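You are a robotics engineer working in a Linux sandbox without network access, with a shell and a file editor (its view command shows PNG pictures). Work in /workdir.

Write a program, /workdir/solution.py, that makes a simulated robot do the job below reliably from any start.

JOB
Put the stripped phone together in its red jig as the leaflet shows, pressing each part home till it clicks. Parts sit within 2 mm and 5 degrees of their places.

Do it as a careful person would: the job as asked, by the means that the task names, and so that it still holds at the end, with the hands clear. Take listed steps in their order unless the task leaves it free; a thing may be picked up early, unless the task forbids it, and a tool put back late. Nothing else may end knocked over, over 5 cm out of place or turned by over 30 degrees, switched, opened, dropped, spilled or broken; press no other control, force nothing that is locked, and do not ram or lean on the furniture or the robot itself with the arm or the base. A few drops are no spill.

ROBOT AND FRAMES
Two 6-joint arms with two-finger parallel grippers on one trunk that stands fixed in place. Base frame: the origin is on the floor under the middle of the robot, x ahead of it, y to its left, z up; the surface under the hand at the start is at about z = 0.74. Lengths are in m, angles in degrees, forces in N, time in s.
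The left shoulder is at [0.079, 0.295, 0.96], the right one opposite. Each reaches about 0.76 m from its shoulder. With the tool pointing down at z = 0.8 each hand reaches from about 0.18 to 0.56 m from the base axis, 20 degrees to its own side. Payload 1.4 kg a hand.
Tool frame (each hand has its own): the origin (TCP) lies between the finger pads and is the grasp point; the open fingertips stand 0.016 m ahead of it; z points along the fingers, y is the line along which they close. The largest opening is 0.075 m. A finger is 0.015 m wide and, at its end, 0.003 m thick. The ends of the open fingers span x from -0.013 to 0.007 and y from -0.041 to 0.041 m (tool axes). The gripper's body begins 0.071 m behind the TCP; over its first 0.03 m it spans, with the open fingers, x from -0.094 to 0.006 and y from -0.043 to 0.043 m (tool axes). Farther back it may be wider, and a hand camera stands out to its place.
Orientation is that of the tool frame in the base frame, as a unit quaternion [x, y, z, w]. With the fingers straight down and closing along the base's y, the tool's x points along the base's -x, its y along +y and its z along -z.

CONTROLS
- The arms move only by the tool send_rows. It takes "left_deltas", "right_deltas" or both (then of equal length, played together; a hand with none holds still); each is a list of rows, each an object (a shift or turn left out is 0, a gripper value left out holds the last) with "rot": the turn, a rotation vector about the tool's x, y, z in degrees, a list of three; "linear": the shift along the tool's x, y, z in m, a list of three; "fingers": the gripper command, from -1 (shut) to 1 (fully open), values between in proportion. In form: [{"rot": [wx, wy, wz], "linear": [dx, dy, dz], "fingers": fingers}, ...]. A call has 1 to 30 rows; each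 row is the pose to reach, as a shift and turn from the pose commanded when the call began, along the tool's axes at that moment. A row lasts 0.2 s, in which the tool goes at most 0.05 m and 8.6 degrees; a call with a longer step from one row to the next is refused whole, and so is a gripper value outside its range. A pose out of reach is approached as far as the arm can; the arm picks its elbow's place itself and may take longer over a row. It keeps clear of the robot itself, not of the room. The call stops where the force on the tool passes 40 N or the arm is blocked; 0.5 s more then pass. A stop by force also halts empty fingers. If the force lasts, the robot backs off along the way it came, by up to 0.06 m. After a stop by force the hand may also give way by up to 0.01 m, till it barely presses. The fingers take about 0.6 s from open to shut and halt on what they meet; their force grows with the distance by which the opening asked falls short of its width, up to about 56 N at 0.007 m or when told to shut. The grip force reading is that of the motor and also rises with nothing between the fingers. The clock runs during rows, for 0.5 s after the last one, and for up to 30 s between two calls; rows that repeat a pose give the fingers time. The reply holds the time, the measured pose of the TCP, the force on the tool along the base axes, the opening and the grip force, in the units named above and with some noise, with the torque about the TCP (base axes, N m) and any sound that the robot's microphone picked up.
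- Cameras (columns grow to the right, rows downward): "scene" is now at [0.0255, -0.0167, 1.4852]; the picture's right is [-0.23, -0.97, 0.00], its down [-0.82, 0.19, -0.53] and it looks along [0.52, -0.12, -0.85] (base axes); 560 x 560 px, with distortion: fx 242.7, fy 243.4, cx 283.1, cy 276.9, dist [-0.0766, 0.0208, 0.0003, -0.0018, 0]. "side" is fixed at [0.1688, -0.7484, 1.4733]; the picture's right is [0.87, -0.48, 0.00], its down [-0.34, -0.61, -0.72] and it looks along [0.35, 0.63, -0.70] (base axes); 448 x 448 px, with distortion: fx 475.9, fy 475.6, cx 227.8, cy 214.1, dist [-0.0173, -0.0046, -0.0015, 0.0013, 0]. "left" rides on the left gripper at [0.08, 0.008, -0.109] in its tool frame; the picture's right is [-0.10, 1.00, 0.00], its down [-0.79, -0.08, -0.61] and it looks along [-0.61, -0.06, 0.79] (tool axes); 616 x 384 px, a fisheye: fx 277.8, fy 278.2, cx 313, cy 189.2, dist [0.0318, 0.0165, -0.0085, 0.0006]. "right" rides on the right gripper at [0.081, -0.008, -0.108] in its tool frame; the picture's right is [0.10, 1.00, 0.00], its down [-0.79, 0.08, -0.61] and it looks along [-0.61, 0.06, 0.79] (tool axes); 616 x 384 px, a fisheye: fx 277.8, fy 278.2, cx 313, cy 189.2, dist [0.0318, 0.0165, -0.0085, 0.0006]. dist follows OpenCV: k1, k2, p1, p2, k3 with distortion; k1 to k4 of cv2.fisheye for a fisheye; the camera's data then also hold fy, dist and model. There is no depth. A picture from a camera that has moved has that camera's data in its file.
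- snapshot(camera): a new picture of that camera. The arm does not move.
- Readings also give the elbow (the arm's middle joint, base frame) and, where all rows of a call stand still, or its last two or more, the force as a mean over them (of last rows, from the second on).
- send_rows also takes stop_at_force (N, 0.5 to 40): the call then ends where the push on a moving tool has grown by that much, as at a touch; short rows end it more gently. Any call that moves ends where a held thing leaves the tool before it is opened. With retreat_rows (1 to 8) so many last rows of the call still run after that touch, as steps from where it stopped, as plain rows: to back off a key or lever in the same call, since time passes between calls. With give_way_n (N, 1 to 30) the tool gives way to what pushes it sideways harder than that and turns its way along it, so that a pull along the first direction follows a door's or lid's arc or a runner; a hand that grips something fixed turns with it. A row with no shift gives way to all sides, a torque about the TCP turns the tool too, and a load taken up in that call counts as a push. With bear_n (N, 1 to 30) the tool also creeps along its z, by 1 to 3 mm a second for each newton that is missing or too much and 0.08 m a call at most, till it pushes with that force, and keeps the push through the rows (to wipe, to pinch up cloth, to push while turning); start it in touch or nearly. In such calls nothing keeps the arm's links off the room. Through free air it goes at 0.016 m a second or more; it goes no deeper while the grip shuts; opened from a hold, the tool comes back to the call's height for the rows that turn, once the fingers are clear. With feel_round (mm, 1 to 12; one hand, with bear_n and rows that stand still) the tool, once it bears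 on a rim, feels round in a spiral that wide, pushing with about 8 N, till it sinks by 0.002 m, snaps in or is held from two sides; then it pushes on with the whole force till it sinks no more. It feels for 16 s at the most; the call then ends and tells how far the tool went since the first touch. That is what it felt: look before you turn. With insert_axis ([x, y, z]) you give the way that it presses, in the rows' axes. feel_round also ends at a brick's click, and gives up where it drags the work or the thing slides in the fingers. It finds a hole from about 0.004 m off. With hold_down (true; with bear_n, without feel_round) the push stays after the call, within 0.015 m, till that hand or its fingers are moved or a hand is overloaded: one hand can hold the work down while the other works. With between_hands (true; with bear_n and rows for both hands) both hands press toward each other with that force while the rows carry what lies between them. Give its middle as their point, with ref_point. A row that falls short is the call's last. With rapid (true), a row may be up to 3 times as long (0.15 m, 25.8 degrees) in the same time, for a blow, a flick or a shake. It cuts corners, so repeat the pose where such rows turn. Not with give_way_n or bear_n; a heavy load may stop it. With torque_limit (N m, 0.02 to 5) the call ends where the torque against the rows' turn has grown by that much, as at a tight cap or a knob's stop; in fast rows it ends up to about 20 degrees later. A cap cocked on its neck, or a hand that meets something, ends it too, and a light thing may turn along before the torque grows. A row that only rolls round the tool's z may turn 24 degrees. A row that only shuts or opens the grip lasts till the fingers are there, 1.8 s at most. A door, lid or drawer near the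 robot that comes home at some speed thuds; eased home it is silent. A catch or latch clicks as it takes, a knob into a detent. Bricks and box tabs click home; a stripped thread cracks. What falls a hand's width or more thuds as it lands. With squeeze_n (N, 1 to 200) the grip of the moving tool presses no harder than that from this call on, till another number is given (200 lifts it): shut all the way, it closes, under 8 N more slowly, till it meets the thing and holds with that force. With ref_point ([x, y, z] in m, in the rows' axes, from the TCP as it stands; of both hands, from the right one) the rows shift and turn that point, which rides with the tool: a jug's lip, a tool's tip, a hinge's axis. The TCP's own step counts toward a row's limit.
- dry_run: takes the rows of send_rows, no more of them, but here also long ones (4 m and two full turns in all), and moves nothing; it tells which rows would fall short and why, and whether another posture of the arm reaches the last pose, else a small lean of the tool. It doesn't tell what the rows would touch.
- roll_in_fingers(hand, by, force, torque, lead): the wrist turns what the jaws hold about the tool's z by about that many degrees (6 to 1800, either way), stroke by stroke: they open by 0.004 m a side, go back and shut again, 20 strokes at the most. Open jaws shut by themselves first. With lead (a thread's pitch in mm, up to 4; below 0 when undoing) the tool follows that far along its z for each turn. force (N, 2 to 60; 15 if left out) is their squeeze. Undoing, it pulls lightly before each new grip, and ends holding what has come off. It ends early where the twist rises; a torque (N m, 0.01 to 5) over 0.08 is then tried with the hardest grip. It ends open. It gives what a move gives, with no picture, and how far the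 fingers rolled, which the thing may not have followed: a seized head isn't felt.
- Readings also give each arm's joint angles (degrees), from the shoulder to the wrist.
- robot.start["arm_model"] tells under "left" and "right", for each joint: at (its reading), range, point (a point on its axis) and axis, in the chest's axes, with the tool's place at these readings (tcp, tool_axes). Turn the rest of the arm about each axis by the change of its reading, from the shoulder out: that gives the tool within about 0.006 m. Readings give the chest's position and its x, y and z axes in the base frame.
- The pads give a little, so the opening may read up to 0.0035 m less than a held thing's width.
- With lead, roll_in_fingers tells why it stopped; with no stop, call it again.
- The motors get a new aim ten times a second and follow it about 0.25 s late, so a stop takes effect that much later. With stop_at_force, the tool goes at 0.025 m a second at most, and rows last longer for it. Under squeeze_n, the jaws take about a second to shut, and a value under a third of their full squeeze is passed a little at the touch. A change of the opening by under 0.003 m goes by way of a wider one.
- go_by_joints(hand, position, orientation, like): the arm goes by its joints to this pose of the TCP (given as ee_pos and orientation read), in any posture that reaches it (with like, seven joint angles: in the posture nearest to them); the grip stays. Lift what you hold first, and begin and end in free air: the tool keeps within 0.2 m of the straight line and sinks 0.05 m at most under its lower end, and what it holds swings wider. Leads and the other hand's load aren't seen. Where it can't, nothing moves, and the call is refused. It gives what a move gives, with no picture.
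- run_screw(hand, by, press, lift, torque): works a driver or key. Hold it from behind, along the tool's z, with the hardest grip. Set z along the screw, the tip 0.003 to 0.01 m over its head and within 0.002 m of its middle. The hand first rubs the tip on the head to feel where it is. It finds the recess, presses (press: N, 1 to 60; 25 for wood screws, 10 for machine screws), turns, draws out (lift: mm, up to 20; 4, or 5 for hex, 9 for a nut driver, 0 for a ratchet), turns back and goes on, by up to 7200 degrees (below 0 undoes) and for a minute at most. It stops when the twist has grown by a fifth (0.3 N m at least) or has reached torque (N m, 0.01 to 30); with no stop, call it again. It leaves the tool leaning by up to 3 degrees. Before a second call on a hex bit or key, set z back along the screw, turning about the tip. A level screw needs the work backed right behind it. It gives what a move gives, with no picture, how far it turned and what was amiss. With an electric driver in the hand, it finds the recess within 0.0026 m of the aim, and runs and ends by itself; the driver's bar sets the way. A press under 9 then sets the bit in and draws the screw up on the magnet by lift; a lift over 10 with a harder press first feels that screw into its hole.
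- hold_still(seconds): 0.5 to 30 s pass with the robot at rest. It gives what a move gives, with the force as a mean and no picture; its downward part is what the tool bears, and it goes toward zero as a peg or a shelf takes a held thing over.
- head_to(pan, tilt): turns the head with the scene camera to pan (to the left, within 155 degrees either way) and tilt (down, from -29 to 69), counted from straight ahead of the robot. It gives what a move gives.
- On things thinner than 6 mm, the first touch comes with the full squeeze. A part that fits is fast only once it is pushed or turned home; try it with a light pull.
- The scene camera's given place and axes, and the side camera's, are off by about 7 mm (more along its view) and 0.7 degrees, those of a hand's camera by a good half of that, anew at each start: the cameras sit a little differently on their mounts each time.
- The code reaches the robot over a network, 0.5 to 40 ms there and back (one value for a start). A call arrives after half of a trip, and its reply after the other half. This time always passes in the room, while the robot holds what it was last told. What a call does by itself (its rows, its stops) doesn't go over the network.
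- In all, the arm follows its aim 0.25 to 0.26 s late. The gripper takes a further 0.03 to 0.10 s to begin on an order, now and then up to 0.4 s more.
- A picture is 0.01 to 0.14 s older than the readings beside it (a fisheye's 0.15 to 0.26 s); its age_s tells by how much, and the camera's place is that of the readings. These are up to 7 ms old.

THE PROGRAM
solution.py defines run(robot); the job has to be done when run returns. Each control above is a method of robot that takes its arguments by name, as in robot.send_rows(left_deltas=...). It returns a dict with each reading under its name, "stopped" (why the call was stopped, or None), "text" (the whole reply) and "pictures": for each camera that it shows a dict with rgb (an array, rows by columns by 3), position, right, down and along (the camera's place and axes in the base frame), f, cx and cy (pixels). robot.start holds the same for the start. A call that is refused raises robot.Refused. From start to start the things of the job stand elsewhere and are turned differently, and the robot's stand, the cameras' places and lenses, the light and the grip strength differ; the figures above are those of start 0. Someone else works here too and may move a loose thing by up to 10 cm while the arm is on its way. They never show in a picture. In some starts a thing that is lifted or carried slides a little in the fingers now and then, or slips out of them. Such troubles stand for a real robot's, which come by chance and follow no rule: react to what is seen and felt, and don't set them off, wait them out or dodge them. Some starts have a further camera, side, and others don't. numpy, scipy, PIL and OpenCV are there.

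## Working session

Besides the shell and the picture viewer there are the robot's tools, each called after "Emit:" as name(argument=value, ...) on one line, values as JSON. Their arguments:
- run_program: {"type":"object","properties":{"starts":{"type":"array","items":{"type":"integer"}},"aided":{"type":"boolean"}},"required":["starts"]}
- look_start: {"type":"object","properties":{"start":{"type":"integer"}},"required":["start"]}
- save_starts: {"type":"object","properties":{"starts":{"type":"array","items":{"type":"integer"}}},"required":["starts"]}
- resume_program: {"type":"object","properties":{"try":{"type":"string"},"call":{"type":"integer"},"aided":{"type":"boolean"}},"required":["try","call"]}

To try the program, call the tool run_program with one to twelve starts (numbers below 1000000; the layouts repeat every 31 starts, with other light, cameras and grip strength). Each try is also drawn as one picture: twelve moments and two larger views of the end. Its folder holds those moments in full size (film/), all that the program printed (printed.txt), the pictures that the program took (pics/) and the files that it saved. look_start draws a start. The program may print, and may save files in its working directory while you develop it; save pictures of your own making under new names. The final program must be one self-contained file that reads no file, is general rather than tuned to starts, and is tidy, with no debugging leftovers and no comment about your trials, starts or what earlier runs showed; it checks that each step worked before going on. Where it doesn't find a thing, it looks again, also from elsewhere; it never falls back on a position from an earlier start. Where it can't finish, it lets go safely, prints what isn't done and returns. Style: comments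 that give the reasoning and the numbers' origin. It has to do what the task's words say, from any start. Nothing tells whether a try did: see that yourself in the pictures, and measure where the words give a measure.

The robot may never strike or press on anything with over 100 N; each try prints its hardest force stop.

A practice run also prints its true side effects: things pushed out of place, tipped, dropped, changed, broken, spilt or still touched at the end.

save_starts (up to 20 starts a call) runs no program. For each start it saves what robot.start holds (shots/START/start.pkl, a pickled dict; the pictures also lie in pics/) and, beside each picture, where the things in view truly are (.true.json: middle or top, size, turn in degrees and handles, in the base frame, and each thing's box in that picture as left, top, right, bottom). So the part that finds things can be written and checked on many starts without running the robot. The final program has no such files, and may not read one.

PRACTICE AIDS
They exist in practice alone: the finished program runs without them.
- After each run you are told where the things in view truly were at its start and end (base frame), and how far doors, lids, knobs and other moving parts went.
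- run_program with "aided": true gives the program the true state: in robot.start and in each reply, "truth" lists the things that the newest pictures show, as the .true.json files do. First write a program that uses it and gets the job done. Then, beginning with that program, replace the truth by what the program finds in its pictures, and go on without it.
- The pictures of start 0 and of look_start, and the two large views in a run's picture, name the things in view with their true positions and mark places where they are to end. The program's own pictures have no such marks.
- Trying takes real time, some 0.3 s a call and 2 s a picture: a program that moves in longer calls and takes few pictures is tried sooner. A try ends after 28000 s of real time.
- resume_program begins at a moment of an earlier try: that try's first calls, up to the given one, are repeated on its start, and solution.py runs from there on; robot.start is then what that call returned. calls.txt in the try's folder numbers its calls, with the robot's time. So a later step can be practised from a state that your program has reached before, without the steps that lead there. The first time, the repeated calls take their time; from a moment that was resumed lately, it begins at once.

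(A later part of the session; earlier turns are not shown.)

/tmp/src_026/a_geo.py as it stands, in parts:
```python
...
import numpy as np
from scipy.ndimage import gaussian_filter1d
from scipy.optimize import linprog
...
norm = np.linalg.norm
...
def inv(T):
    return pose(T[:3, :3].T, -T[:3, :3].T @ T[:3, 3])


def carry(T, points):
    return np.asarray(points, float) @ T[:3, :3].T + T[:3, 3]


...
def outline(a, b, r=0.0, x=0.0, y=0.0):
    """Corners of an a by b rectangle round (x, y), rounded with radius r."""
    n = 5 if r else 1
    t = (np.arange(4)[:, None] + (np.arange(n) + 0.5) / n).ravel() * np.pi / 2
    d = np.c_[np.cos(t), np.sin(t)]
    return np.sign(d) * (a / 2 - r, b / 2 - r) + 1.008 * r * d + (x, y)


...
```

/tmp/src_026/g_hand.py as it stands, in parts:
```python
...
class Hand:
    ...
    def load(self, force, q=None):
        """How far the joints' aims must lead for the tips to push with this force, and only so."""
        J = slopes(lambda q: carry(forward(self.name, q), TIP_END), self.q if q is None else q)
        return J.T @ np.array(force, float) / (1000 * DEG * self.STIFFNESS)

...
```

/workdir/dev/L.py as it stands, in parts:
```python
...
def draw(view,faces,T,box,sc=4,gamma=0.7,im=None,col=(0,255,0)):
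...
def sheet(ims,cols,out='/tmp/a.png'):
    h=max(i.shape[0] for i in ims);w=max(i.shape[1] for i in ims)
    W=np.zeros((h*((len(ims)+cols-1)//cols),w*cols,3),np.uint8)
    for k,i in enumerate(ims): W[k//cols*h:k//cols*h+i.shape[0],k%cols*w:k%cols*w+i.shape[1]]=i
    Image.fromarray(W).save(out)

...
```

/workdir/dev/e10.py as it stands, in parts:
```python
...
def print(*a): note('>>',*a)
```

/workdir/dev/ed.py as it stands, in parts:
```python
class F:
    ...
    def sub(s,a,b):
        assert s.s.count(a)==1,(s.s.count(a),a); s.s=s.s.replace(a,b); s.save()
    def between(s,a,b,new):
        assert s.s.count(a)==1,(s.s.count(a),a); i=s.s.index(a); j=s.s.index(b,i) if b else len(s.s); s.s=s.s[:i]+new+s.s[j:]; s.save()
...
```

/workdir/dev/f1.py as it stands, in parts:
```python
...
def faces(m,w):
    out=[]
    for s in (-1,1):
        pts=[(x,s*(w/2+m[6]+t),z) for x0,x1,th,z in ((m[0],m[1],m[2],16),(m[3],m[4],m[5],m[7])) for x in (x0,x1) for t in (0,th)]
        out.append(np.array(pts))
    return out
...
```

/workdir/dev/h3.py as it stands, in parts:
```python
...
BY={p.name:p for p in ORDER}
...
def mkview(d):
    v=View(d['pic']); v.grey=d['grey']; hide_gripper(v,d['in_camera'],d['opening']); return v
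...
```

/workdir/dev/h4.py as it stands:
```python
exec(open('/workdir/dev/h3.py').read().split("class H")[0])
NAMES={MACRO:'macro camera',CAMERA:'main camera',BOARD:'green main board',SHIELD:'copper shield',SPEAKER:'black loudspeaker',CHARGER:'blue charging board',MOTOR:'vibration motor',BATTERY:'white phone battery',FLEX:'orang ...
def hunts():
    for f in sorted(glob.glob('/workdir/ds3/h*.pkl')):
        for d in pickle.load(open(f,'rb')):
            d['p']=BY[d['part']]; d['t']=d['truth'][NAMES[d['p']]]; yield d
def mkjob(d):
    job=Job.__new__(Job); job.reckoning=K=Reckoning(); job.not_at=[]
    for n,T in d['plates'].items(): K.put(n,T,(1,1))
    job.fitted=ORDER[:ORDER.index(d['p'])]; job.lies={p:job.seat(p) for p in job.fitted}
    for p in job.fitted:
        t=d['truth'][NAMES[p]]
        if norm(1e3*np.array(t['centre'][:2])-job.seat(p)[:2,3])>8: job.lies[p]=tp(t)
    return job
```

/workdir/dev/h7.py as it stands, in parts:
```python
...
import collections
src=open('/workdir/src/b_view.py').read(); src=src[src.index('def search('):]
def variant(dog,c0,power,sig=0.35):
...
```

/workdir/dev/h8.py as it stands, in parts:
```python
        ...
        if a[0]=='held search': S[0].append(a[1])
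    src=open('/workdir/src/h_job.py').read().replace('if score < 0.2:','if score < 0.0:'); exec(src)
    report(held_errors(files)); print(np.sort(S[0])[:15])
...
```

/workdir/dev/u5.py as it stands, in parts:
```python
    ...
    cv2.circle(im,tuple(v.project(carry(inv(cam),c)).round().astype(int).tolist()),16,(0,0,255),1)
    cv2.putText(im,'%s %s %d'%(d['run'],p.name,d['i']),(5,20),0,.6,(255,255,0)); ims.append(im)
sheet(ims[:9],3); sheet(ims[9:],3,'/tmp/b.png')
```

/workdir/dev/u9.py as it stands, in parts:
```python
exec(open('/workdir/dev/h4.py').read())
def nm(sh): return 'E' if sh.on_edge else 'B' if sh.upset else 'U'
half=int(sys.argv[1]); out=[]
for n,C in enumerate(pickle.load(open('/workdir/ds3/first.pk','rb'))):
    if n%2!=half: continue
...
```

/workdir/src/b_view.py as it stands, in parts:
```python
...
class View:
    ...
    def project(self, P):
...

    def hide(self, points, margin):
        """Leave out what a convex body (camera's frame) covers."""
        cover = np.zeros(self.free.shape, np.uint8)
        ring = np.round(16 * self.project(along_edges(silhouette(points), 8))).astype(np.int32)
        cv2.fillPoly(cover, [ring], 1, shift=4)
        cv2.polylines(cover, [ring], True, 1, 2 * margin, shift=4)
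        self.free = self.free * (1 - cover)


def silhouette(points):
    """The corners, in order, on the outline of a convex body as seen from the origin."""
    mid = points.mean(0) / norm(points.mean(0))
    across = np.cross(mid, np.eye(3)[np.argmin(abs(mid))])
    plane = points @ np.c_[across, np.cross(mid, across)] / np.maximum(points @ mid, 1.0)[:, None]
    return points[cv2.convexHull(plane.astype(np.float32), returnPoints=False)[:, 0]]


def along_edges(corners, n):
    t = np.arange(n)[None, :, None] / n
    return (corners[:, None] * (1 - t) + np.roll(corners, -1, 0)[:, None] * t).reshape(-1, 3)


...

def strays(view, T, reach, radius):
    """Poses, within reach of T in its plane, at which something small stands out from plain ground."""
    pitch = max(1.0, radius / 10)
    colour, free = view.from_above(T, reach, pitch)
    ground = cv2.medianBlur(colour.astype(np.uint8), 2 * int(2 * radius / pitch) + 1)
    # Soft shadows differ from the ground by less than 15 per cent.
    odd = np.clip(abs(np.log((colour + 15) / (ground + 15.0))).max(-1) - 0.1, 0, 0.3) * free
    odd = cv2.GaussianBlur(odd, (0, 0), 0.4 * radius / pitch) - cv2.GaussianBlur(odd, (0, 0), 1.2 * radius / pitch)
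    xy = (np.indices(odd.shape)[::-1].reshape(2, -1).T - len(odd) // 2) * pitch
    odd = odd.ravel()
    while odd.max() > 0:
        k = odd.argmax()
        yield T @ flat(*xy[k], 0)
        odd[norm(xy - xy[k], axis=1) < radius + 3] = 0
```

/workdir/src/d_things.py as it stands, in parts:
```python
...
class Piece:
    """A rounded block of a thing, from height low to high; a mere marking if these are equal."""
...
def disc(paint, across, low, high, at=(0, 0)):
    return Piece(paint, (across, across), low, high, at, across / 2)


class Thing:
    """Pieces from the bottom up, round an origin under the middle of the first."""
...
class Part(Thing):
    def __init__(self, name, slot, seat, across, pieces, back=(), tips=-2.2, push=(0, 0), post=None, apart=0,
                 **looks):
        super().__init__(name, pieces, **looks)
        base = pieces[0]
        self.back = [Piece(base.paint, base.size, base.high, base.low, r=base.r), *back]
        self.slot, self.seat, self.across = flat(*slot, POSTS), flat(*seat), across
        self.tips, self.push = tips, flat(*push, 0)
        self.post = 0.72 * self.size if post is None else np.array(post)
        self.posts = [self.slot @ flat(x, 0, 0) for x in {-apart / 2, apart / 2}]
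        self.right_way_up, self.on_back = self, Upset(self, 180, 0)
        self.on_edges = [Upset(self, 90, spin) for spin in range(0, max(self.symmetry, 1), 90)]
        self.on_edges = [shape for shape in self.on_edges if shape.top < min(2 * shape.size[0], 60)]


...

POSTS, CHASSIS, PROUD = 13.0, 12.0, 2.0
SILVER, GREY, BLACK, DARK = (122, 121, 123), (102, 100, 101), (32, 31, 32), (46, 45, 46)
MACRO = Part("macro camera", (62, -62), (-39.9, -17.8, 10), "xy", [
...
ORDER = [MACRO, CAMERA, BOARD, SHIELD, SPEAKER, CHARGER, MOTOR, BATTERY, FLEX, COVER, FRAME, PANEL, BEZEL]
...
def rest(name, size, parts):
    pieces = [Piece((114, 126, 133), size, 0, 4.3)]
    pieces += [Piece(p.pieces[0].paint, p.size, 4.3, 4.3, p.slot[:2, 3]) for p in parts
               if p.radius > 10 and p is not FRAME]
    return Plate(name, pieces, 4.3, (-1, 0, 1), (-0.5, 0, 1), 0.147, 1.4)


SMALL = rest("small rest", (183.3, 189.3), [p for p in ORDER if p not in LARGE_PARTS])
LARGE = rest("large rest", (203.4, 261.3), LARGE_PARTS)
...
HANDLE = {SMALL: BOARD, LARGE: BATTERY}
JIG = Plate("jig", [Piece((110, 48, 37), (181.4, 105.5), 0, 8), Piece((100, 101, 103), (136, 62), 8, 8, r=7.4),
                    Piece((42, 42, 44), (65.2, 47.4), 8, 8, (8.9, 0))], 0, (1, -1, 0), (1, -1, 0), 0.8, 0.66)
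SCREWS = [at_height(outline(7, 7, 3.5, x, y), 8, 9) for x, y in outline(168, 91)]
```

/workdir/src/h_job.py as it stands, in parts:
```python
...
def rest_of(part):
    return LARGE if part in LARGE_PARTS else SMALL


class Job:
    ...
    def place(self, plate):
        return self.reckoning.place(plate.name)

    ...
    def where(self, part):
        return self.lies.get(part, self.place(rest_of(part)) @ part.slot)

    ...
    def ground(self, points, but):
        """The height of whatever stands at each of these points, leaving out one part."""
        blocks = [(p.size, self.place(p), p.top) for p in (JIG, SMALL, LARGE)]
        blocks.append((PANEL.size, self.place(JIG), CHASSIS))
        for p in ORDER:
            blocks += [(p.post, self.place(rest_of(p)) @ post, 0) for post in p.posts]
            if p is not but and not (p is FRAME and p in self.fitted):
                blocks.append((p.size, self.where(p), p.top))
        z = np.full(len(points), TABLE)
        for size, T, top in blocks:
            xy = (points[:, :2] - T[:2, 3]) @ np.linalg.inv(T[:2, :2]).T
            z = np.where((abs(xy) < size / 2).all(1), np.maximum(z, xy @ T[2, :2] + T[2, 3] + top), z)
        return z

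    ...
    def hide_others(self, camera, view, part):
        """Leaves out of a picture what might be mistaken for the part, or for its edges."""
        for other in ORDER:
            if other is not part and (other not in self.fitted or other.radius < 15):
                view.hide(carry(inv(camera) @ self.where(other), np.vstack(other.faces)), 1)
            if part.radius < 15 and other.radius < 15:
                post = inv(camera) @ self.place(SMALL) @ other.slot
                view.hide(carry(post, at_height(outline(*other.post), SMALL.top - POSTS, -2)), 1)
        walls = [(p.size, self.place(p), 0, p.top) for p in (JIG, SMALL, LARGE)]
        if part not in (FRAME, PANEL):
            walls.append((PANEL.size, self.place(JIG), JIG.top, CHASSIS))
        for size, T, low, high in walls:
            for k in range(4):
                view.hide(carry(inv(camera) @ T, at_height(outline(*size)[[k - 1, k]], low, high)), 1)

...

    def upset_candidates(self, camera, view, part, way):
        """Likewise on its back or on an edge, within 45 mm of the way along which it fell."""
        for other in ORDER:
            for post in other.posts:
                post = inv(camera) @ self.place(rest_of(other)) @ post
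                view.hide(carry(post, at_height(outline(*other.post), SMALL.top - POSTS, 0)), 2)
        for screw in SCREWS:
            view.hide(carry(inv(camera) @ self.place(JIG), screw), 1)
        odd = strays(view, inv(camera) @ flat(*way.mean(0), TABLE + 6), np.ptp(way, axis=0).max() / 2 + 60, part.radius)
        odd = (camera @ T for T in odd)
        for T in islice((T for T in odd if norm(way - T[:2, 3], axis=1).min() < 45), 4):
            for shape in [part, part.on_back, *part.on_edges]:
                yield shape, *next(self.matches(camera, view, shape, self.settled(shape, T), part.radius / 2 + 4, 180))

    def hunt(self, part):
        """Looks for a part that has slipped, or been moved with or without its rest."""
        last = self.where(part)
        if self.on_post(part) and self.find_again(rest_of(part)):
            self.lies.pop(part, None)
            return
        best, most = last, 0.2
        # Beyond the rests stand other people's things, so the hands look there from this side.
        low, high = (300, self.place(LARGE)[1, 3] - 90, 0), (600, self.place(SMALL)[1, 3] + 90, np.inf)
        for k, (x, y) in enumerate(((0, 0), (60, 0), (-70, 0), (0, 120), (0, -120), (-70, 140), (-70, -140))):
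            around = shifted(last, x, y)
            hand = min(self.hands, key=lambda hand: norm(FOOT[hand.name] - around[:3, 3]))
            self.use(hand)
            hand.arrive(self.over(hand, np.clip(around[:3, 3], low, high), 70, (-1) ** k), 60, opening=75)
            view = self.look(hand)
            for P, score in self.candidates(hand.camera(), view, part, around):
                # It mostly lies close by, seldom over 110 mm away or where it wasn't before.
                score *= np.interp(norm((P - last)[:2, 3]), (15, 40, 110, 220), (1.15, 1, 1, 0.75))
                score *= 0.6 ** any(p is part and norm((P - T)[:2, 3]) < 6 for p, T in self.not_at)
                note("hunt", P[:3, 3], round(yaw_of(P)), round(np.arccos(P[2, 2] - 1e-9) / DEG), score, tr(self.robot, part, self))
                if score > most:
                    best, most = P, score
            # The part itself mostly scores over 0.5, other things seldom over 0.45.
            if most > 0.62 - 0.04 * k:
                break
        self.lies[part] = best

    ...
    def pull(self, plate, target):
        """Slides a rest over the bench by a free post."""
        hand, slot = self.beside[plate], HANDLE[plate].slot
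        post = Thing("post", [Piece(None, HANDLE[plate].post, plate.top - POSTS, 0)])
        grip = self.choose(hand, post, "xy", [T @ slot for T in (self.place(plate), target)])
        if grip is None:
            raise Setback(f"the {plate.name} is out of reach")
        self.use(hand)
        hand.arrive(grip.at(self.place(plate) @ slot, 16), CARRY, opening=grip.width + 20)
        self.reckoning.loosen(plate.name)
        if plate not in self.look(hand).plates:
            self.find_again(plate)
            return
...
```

```bash
cat /tmp/u9_?.txt | sort -k3,3n -s; free -m; top -bn1 | head -12
```

```text
2_3    s bezel  90 v0 i447 true U0.52 B0.00 E0.59 false E0.51 d28 11s
5_0     camera   0 v0 i69 true U0.51 B0.19 E0.19 false B0.08 d32 5s
5_0    n board   0 v0 i147 true U0.52 B0.35 E0.00 false B0.32 d13 31s
5_0    n motor   0 v0 i285 true U0.66 B0.17 E0.23 false E0.34 d44 3s
5_12    camera   0 v0 i89 true U0.63 B0.51 E0.00 false E0.17 d43 5s
5_14   g board 180 v0 i249 true U0.16 B0.55 E0.43 false E0.49 d42 22s
5_14   g board 180 v1 i251 true U0.00 B0.00 E0.00 false E0.32 d49 21s
5_14   g board 180 v2 i253 true U0.18 B0.64 E0.49 false E0.48 d29 24s
5_14   g board 180 v3 i256 true U0.00 B0.00 E0.00 false E0.11 d28 23s
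5_14   s bezel   0 v0 i930 true U0.72 B0.26 E0.34 false E0.45 d47 11s
5_19    camera   0 v0 i90 true U0.64 B0.37 E0.32 false B0.53 d38 5s
5_19   g board   0 v0 i223 true U0.68 B0.30 E0.00 false E0.31 d17 19s
5_19   s bezel   0 v0 i416 true U0.81 B0.38 E0.28 false E0.47 d52 11s
5_2     shield   0 v0 i288 true U0.68 B0.72 E0.52 false E0.02 d44 11s
5_2    g board   0 v0 i495 true U0.57 B0.32 E0.00 false E0.27 d42 9s
5_24   speaker   0 v0 i155 true U0.79 B0.44 E0.00 false E0.12 d46 10s
5_25    camera   0 v0 i35 true U0.43 B0.21 E0.21 false E0.04 d20 5s
5_25   speaker   0 v0 i252 true U0.00 B0.00 E0.00 false B0.41 d3 12s
5_25   n motor   0 v0 i325 true U0.71 B0.27 E0.55 false E0.14 d37 3s
5_25   s bezel  45 v0 i541 true U0.81 B0.69 E0.58 false E0.14 d39 11s
5_28   g board   0 v0 i387 true U0.60 B0.31 E0.00 false E0.10 d3 21s
5_28   x strip  59 v0 i506 true U0.00 B0.00 E0.00 false E0.08 d47 10s
5_28   x strip  59 v1 i508 true U0.00 B0.00 E0.00 false E0.34 d41 11s
5_28   x strip  59 v2 i510 true U0.00 B0.00 E0.00 false E0.06 d29 11s
5_28   x strip  59 v3 i512 true U0.00 B0.00 E0.36 false E0.35 d49 10s
5_4    n board   0 v0 i106 true U0.33 B0.00 E0.00 false E0.33 d26 28s
5_4    g board 163 v0 i221 true U0.11 B0.43 E0.40 false E0.18 d23 19s
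5_4    g board 163 v1 i223 true U0.00 B0.00 E0.00 false E0.39 d44 20s
5_4    g board 163 v2 i225 true U0.00 B0.31 E0.00 false B0.14 d13 19s
5_4    g board 163 v3 i228 true U0.00 B0.40 E0.00 false B0.18 d18 21s
5_4    s bezel   0 v0 i792 true U0.34 B0.64 E0.00 false E0.72 d49 10s
5_9     shield   0 v0 i118 true U0.72 B0.64 E0.31 false E0.01 d45 11s
5_9    n motor  90 v0 i238 true U0.03 B0.00 E0.38 false E0.16 d5 3s
5_9    n motor  90 v1 i240 true U0.03 B0.00 E0.38 false E0.08 d10 3s
5_9    n motor  90 v2 i242 true U0.03 B0.27 E0.31 false E0.23 d17 3s
5_9    n motor  90 v3 i245 true U0.00 B0.00 E0.00 false E0.20 d41 3s
5_9    x strip   5 v0 i417 true U0.91 B0.64 E0.82 false E0.57 d35 11s
5_9    s bezel  25 v0 i604 true U0.00 B0.00 E0.00 false E0.31 d16 10s
6_37   g board  90 v0 i204 true U0.00 B0.00 E0.00 false E0.63 d17 17s
6_37   g board  90 v1 i207 true U0.00 B0.00 E0.00 false E0.56 d21 18s
5_0     camera   0 v0 i41 true U0.48 B0.25 E0.25 false E0.10 d36 5s
5_0     camera   0 v0 i113 true U0.53 B0.20 E0.25 false B0.17 d24 5s
5_0     shield   0 v0 i188 true U0.00 B0.00 E0.00 false U0.31 d31 9s
5_0    x strip 180 v0 i349 true U0.00 B0.00 E0.00 false E0.45 d4 11s
5_0    x strip 180 v1 i351 true U0.00 B0.00 E0.00 false E0.51 d8 11s
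5_0    x strip 180 v2 i353 true U0.00 B0.00 E0.00 false E0.57 d8 10s
5_0    x strip 180 v3 i355 true U0.61 B0.15 E0.00 false E0.53 d10 11s
5_12    camera   0 v0 i35 true U0.28 B0.31 E0.26 false U0.02 d44 5s
5_12   n motor 180 v0 i268 true U0.09 B0.58 E0.56 false E0.22 d38 3s
5_12   n motor 180 v1 i270 true U0.08 B0.50 E0.50 false E0.09 d26 3s
5_12   n motor 180 v2 i272 true U0.07 B0.48 E0.47 false E0.25 d25 3s
5_12   n motor 180 v3 i274 true U0.08 B0.49 E0.50 false E0.26 d38 3s
5_12   x strip  10 v0 i466 true U0.41 B0.24 E0.44 false E0.64 d54 11s
5_14    camera   0 v0 i38 true U0.50 B0.35 E0.29 false E0.04 d23 5s
5_19    camera   0 v0 i37 true U0.58 B0.27 E0.12 false E0.07 d25 5s
5_19    shield   0 v0 i158 true U0.78 B0.76 E0.45 false E0.07 d11 10s
5_2     camera   0 v0 i33 true U0.00 B0.00 E0.00 false E0.02 d44 5s
5_2     shield   0 v0 i300 true U0.67 B0.70 E0.00 false [] 5s
5_2    x strip   0 v0 i572 true U0.63 B0.13 E0.24 false E0.02 d21 11s
5_24   n board   0 v0 i89 true U0.57 B0.42 E0.00 false B0.24 d26 31s
5_24   n motor  90 v0 i221 true U0.05 B0.35 E0.33 false E0.20 d32 3s
5_24   n motor  90 v1 i223 true U0.09 B0.30 E0.42 false E0.15 d41 3s
5_24   n motor  90 v2 i225 true U0.05 B0.29 E0.33 false E0.24 d31 3s
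5_24   n motor  90 v3 i227 true U0.04 B0.34 E0.37 false E0.26 d13 3s
5_24   x strip   0 v0 i390 true U0.00 B0.00 E0.00 false E0.61 d6 11s
5_25    shield   0 v0 i152 true U0.00 B0.00 E0.00 false E0.02 d19 14s
5_25   g board   0 v0 i290 true U0.60 B0.34 E0.00 false E0.33 d14 20s
5_28    camera   0 v0 i41 true U0.13 B0.26 E0.17 false E0.09 d4 5s
5_28   n motor   0 v0 i425 true U0.76 B0.22 E0.28 false E0.29 d39 3s
5_4     camera   0 v0 i73 true U0.39 B0.45 E0.33 false [] 1s
5_4     shield   0 v0 i143 true U0.64 B0.74 E0.00 false E0.05 d31 11s
5_4    n motor  90 v0 i380 true U0.05 B0.36 E0.41 false E0.22 d31 3s
5_4    n motor  90 v1 i382 true U0.05 B0.19 E0.22 false E0.18 d37 3s
5_4    n motor  90 v2 i384 true U0.06 B0.31 E0.53 false E0.27 d38 3s
5_4    n motor  90 v3 i386 true U0.05 B0.29 E0.42 false E0.12 d32 3s
5_9    n board   0 v0 i88 true U0.52 B0.35 E0.00 false B0.16 d20 27s
5_9    g board   0 v0 i203 true U0.68 B0.31 E0.28 false E0.44 d37 18s
5_9    s bezel   5 v0 i628 true U0.00 B0.00 E0.00 false E0.27 d35 11s
5_28    shield   8 v0 i288 true U0.13 B0.14 E0.30 false E0.23 d10 9s
5_2    speaker 170 v0 i335 true U0.00 B0.00 E0.00 false B0.59 d25 11s
5_2    speaker 170 v1 i337 true U0.00 B0.00 E0.00 false B0.55 d32 10s
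5_2    speaker 170 v2 i339 true U0.00 B0.00 E0.00 false B0.69 d25 11s
5_2    speaker 170 v3 i341 true U0.00 B0.00 E0.00 false E0.47 d27 11s
5_28    camera 170 v0 i117 true U0.23 B0.75 E0.83 false B0.54 d40 5s
5_28    camera 170 v1 i119 true U0.22 B0.77 E0.66 false B0.53 d39 5s
5_28    camera 170 v2 i121 true U0.37 B0.72 E0.78 false B0.54 d40 5s
5_28    camera 170 v3 i124 true U0.00 B0.00 E0.00 false B0.39 d48 6s
5_2    speaker 180 v0 i413 true U0.36 B0.77 E0.65 false E0.36 d38 10s
5_2    speaker 180 v1 i415 true U0.34 B0.75 E0.72 false E0.41 d52 10s
5_2    speaker 180 v2 i417 true U0.34 B0.60 E0.00 false E0.50 d24 11s
5_2    speaker 180 v3 i419 true U0.34 B0.00 E0.00 false B0.48 d29 11s
6_45    shield 180 v0 i171 true U0.70 B0.75 E0.00 false E0.03 d29 8s
               total        used        free      shared  buff/cache   available
Mem:            3987         582        3120          13         517        3404
Swap:              0           0           0
top - 03:36:37 up 11:13,  0 users,  load average: 1.08, 1.37, 1.17
Tasks: 75 total, 2 running, 73 sleep, 0 d-sleep, 0 stopped, 0 zombie
%Cpu(s): 45.8 us,  6.2 sy,  0.0 ni, 35.4 id,  2.1 wa,  0.0 hi,  0.0 si, 10.4 st 
MiB Mem :   3987.3 total,   3118.4 free,    583.9 used,    518.3 buff/cache     
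MiB Swap:      0.0 total,      0.0 free,      0.0 used.   3403.3 avail Mem 

  PID USER      PR  NI    VIRT    RES    SHR S  %CPU  %MEM     TIME+ COMMAND
10294 agent     20   0  664752 276148  60444 R  90.6   6.8   9:09.98 python3.13
  439 root      20   0   42240  26156   5692 S   9.5   0.6   9:34.32 python3.13
10318 agent     20   0    8484   5548   3292 R   4.8   0.1   0:00.01 top
    1 root      10 -10   70092  14796   9936 S   0.0   0.4   3:38.48 process_a+
    2 root      20   0       0      0      0 S   0.0   0.0   0:00.01 kthreadd
```

```bash
cd /workdir; export OMP_NUM_THREADS=1 OPENBLAS_NUM_THREADS=1; sleep 45; cat > dev/u10.py <<'E'
exec(open('/workdir/dev/h4.py').read())
def nm(sh): return 'E' if sh.on_edge else 'B' if sh.upset else 'U'
want=[tuple(a.split(':')) for a in sys.argv[1:]]; ims=[]
for C in pickle.load(open('/workdir/ds3/first.pk','rb')):
    way=np.linspace(C['b'][:2],C['a'][:2],30)
    for d in C['views']:
        if (d['run'][2:3]+'_'+d['run'][9:],str(d['i'])) not in want: continue
        p=d['p']=BY[d['part']]; t=d['truth'][NAMES[p]]; c=1e3*np.array(t['centre'])
        job=mkjob(d); v=mkview(d); cam=d['camera']; job.hide_others(cam,v,p)
        R=sorted(job.upset_candidates(cam,v,p,way),key=lambda r:-r[2])[:3]
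        u=v.project(carry(inv(cam),c)).round().astype(int); box=(max(u[0]-80,0),max(u[1]-60,0),min(u[0]+80,616),min(u[1]+60,384)); im=None
        for (sh,P,sc),col in zip(R,[(0,255,0),(255,255,0),(0,255,255)]): im=draw(v,sh.faces[:1],inv(cam)@P,box,4,im=im,col=col)
        m=cv2.resize(v.free[box[1]:box[3],box[0]:box[2]],None,fx=4,fy=4,interpolation=0)<.5; im[m]=(im[m]*0.7+(60,0,0)).clip(0,255)
        cv2.putText(im,' '.join('%s%.2f e%.0f'%(nm(sh),sc,norm(P[:2,3]-c[:2])) for sh,P,sc in R),(5,20),0,.6,(255,255,0)); ims.append(im)
sheet(ims,3)
E
python3 dev/u10.py 6_37:204 6_37:207 6_37:209 5_2:335 5_28:117 5_14:249
```

```text
(no output)
```

View /tmp/a.png

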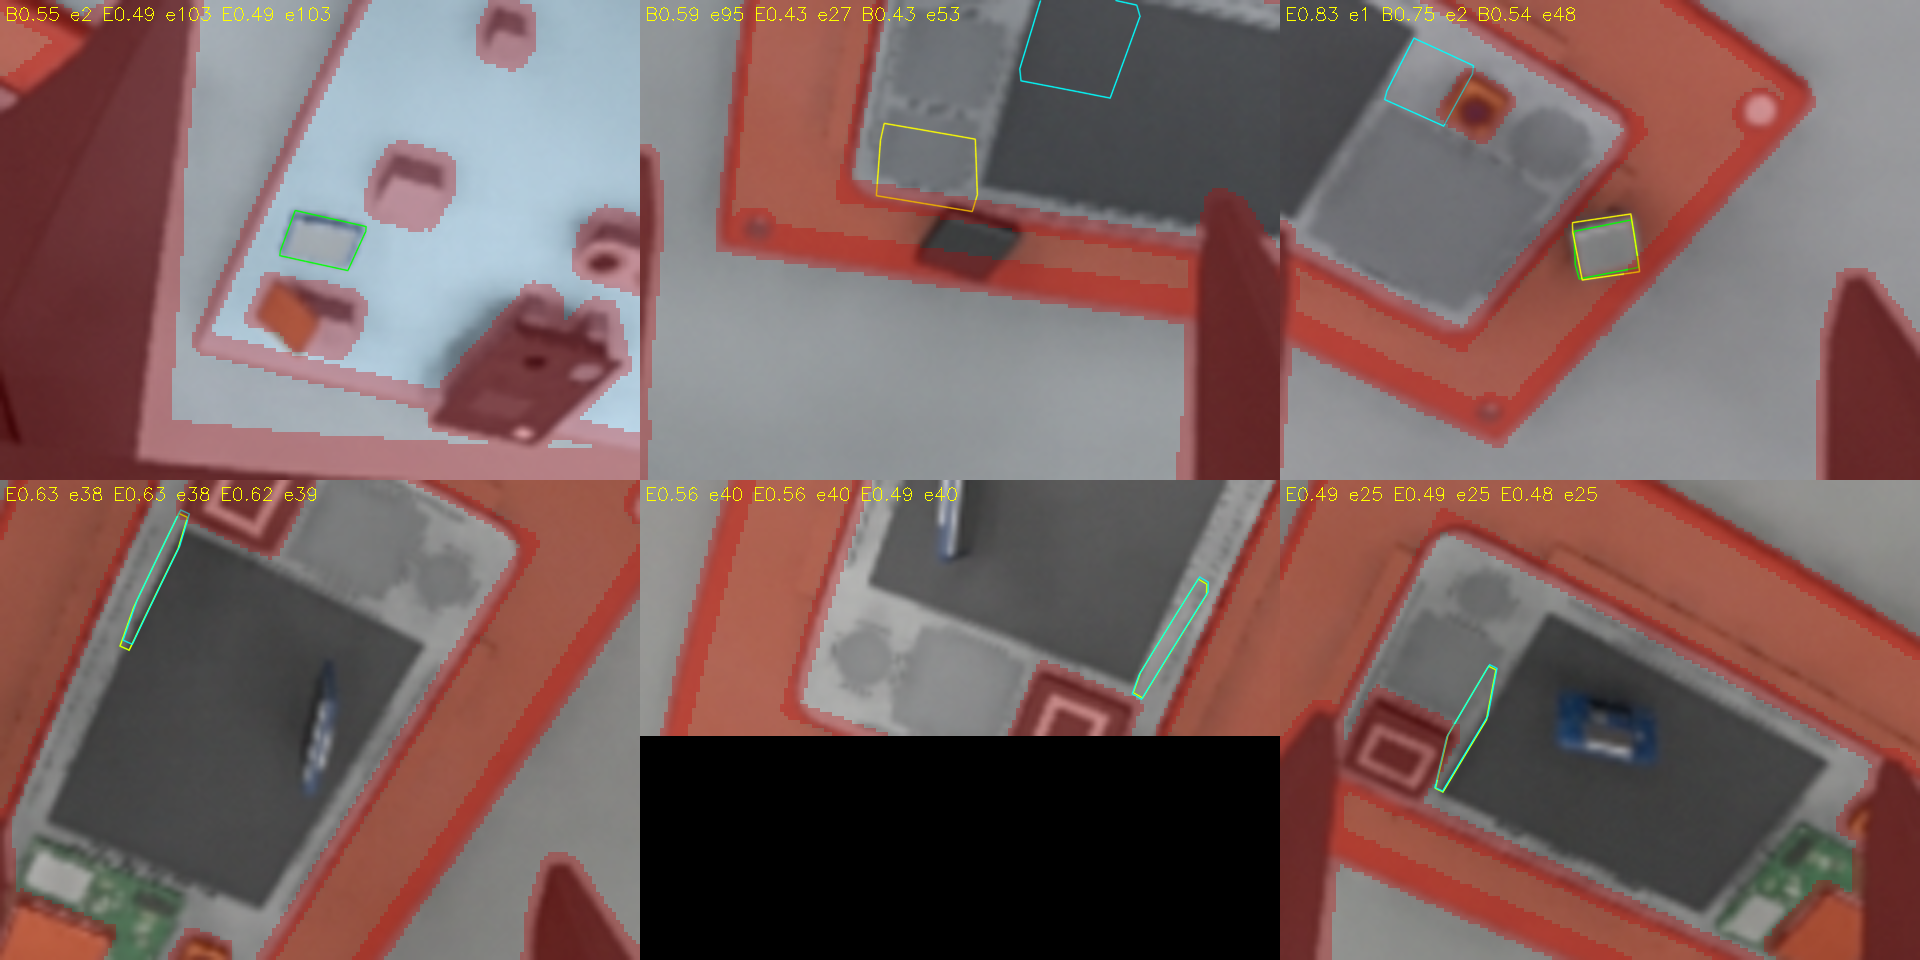

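```bash
cd /workdir; export OMP_NUM_THREADS=1 OPENBLAS_NUM_THREADS=1; python3 - <<'E'
exec(open('/workdir/dev/ed.py').read())
f=F('b_view.py')
f.between('''def strays(view''',None,'''def unexpected(view, scene):
    """Which pixels don't show what they should; the scene is a list of things with their poses, bottom up.

    Each face is expected in the colour that most of it has. Sides and holes may have any colour.
    """
    label, known = np.zeros(view.free.shape, np.int32), [True]
    for thing, T in scene:
        for face, paint in zip(thing.faces, thing.paints):
            cv2.fillPoly(label, [view.ring(carry(T, face))], len(known), shift=4)
            known.append(paint is not None)
    light = np.log(view.rgb + 15)
    usual = np.dstack([median(light[..., c], (label + 1) * (view.free > 0), 1 + np.arange(len(known)))[label]
                       for c in range(3)]).astype(np.float32)
    # Gloss and shadows change slowly over the picture.
    usual += cv2.medianBlur(np.clip(128 + 100 * (light - usual), 0, 255).astype(np.uint8), 81) / np.float32(100) - 1.28
    # Borders may be 2 pixels off, and a side's colour spreads as far.
    near = np.ones((5, 5))
    odd = np.maximum(light - cv2.dilate(usual, near), cv2.erode(usual, near) - light).max(-1) > 0.2
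    return odd * view.free * cv2.erode(np.float32(known)[label], near)


''')
f.sub('''        ring = np.round(16 * self.project(along_edges(silhouette(points), 8))).astype(np.int32)
''','''        ring = self.ring(points)
''')
f.sub('''    def hide(self, points, margin):
        """Leave out what a convex body (camera's frame) covers."""''','''    def ring(self, points):
        """The outline of a convex body (camera's frame), in sixteenths of a pixel."""
        return np.round(16 * self.project(along_edges(silhouette(points), 8))).astype(np.int32)

    def hide(self, points, margin):
        """Leaves out what a convex body covers."""''')
F('a_geo.py').sub('import gaussian_filter1d','import gaussian_filter1d, median')
f=F('d_things.py')
f.between('SCREWS = ',None,'''SCREWS = Thing("screws", [disc(None, 7, 8, 8, at) for at in outline(168, 91)])


''')
f.sub('''        self.post = 0.72 * self.size if post is None else np.array(post)
''','''        self.post = Thing("post", [Piece(BLUE, 0.72 * self.size if post is None else post, REST - POSTS, 0)])
''')
f.sub('POSTS, CHASSIS, PROUD = 13.0','REST, POSTS, CHASSIS, PROUD = 4.3, 13.0')
f.sub('SILVER, GREY, BLACK, DARK = (122, 121, 123), (102, 100, 101), (32, 31, 32), (46, 45, 46)','SILVER, GREY, BLACK, DARK, BLUE = (122, 121, 123), (102, 100, 101), (32, 31, 32), (46, 45, 46), (114, 126, 133)')
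f.sub('Piece((114, 126, 133), size, 0, 4.3)','Piece(BLUE, size, 0, REST)')
f.sub('p.size, 4.3, 4.3, p.slot','p.size, REST, REST, p.slot')
f.sub('pieces, 4.3, (-1','pieces, REST, (-1')
f=F('h_job.py')
f.sub('[(p.post, self.place','[(p.post.size, self.place')
f.sub('outline(*other.post), SMALL.top - POSTS, -2)','outline(*other.post.size), REST - POSTS, -2)')
f.sub('''        hand, slot = self.beside[plate], HANDLE[plate].slot
        post = Thing("post", [Piece(None, HANDLE[plate].post, plate.top - POSTS, 0)])
''','''        hand, post, slot = self.beside[plate], HANDLE[plate].post, HANDLE[plate].slot
''')
f.between('''    def upset_candidates''','''    def hunt(self''','''    def scene(self, camera, but):
        things = [(p, self.place(p)) for p in (JIG, BARE[SMALL], BARE[LARGE])] + [(SCREWS, self.place(JIG))]
        things += [(p.post, self.place(rest_of(p)) @ post) for p in ORDER for post in p.posts]
        things += [(p, self.where(p)) for p in ORDER if p != but]
        return [(thing, inv(camera) @ T) for thing, T in things]

''')
f.sub('BARE[SMALL], BARE[LARGE]','rest(SMALL.name, SMALL.size, []), rest(LARGE.name, LARGE.size, [])')
E
cat > dev/u11.py <<'E'
exec(open('/workdir/dev/h4.py').read())
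ims=[]; lo,hi=int(sys.argv[1]),int(sys.argv[2])
for C in pickle.load(open('/workdir/ds3/first.pk','rb')):
    for d in C['views'][:1]:
        p=d['p']=BY[d['part']]; t=d['truth'][NAMES[p]]; c=1e3*np.array(t['centre'])
        if not lo<=t['tilt']<=hi: continue
        job=mkjob(d); v=mkview(d); cam=d['camera']; t0=time.time(); odd=unexpected(v,job.scene(cam,p)); print(time.time()-t0)
        im=draw(v,[],None,(0,0,616,384),1,gamma=0.8); im[odd>0]=(0,255,0)
        cv2.circle(im,tuple(v.project(carry(inv(cam),c)).round().astype(int).tolist()),22,(0,0,255),1)
        cv2.putText(im,'%s %s %d'%(d['run'],p.name,d['i']),(5,20),0,.6,(255,255,0)); ims.append(im)
sheet(ims[:15],3)
E
python3 dev/u11.py 50 180
```

```text
0.38278865814208984
0.4120666980743408
0.3341994285583496
0.32485198974609375
0.3571596145629883
0.34944868087768555
0.36100220680236816
0.32875823974609375
0.3605184555053711
0.3575730323791504
0.32523584365844727
0.33922719955444336
0.3458554744720459
0.33774757385253906
```

View /tmp/a.png

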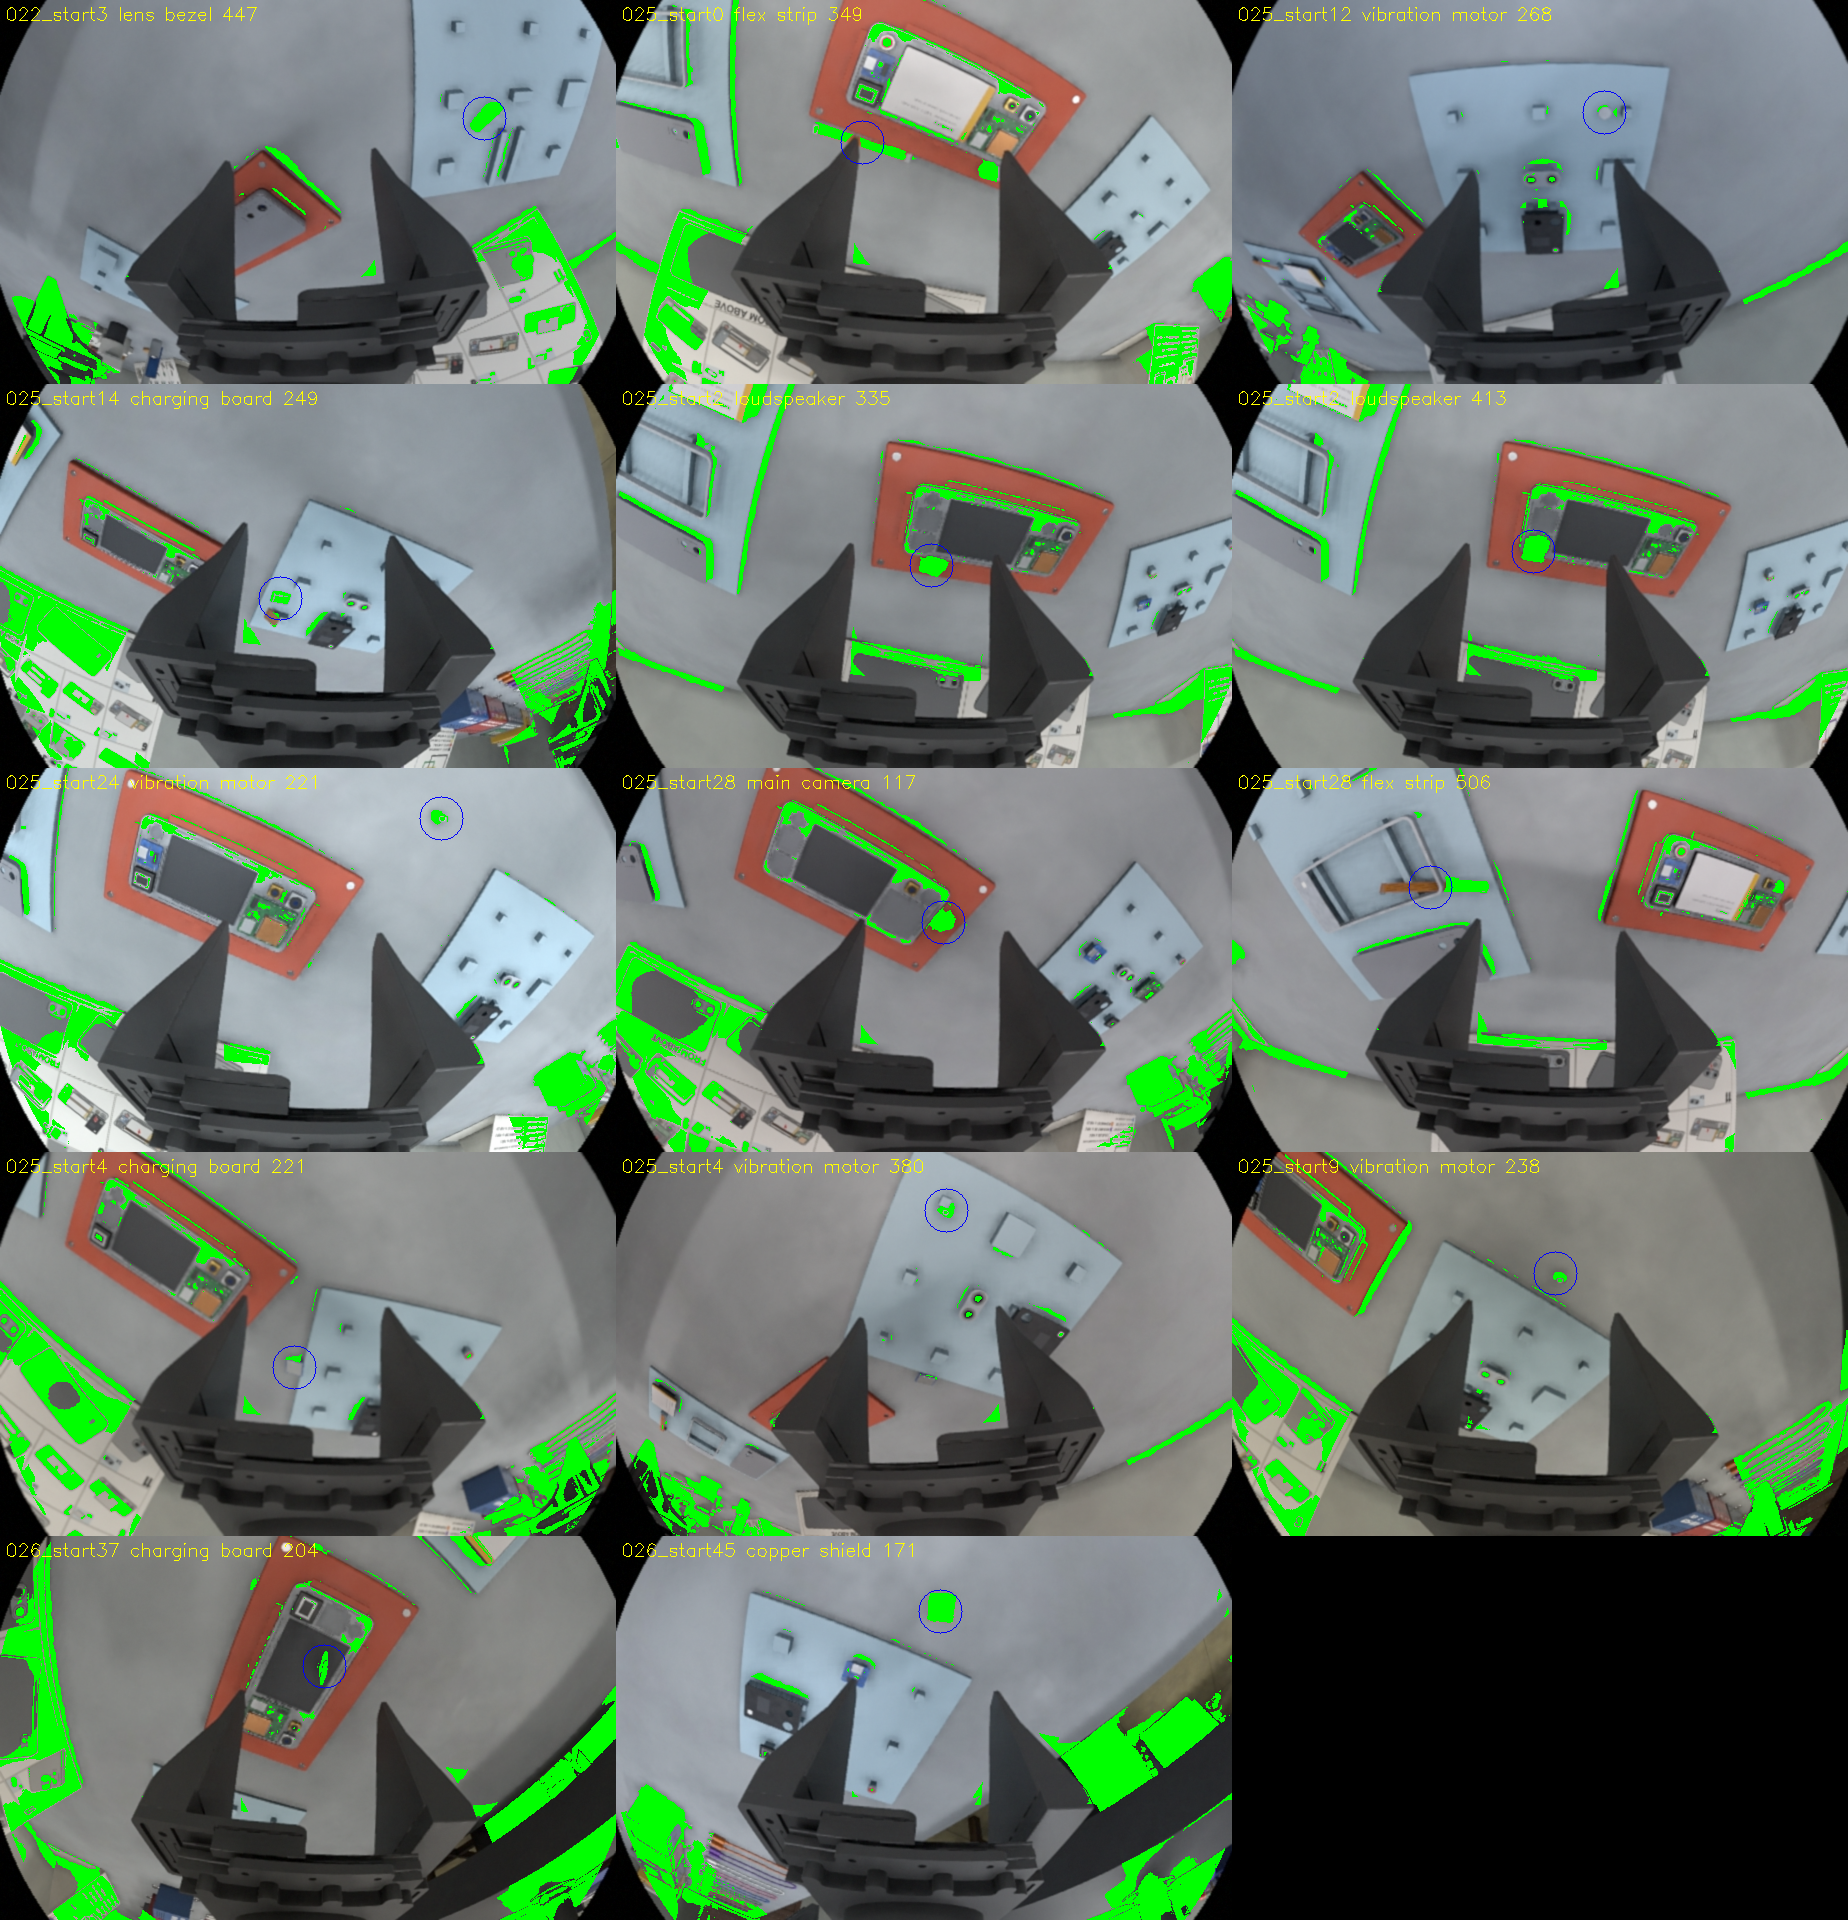

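```bash
cd /workdir; export OMP_NUM_THREADS=1 OPENBLAS_NUM_THREADS=1; python3 - <<'E'
exec(open('/workdir/dev/ed.py').read())
f=F('b_view.py')
f.between('''    light = np.log(view.rgb + 15)''',None,'''    # Lightness and two tints, scaled so that 1 is more than gloss, grain and soft shadows make.
    seen = np.log(cv2.blur(view.rgb, (2, 2)) + 15) @ np.float32([[1, 12, 0], [1, -12, -12], [1, 0, 12]])
    usual = np.float32([median(seen[..., c], (label + 1) * (view.free > 0), 1 + np.arange(len(known)))
                        for c in range(3)]).T[label]
    # The light changes slowly over the picture.
    usual += cv2.medianBlur(np.uint8(np.clip(128 + 32 * (seen - usual), 0, 255)), 81) / np.float32(32) - 4
    # Borders may be 2 pixels off, and a side's colour spreads as far.
    near = np.ones((5, 5))
    odd = np.maximum(seen - cv2.dilate(usual, near), cv2.erode(usual, near) - seen).max(-1) > 1
    return cv2.medianBlur(np.uint8(odd * view.free * cv2.erode(np.float32(known)[label], near)), 3)


''')
f=F('d_things.py')
f.between('SCREWS = ',None,'''# What else there is to see on the jig: its screws, and the bare chassis with the battery's pocket.
ON_JIG = Thing("chassis", [*(disc(None, 7, 8, 8, at) for at in outline(168, 91)),
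                           Piece(GREY, (136, 62), 8, CHASSIS, r=7.4), Piece(DARK, (65.2, 47.4), 10, 10, (8.9, 0))])


''')
F('h_job.py').sub('SCREWS','ON_JIG')
E
python3 dev/u11.py 50 180 >/dev/null
```

```text
(no output)
```

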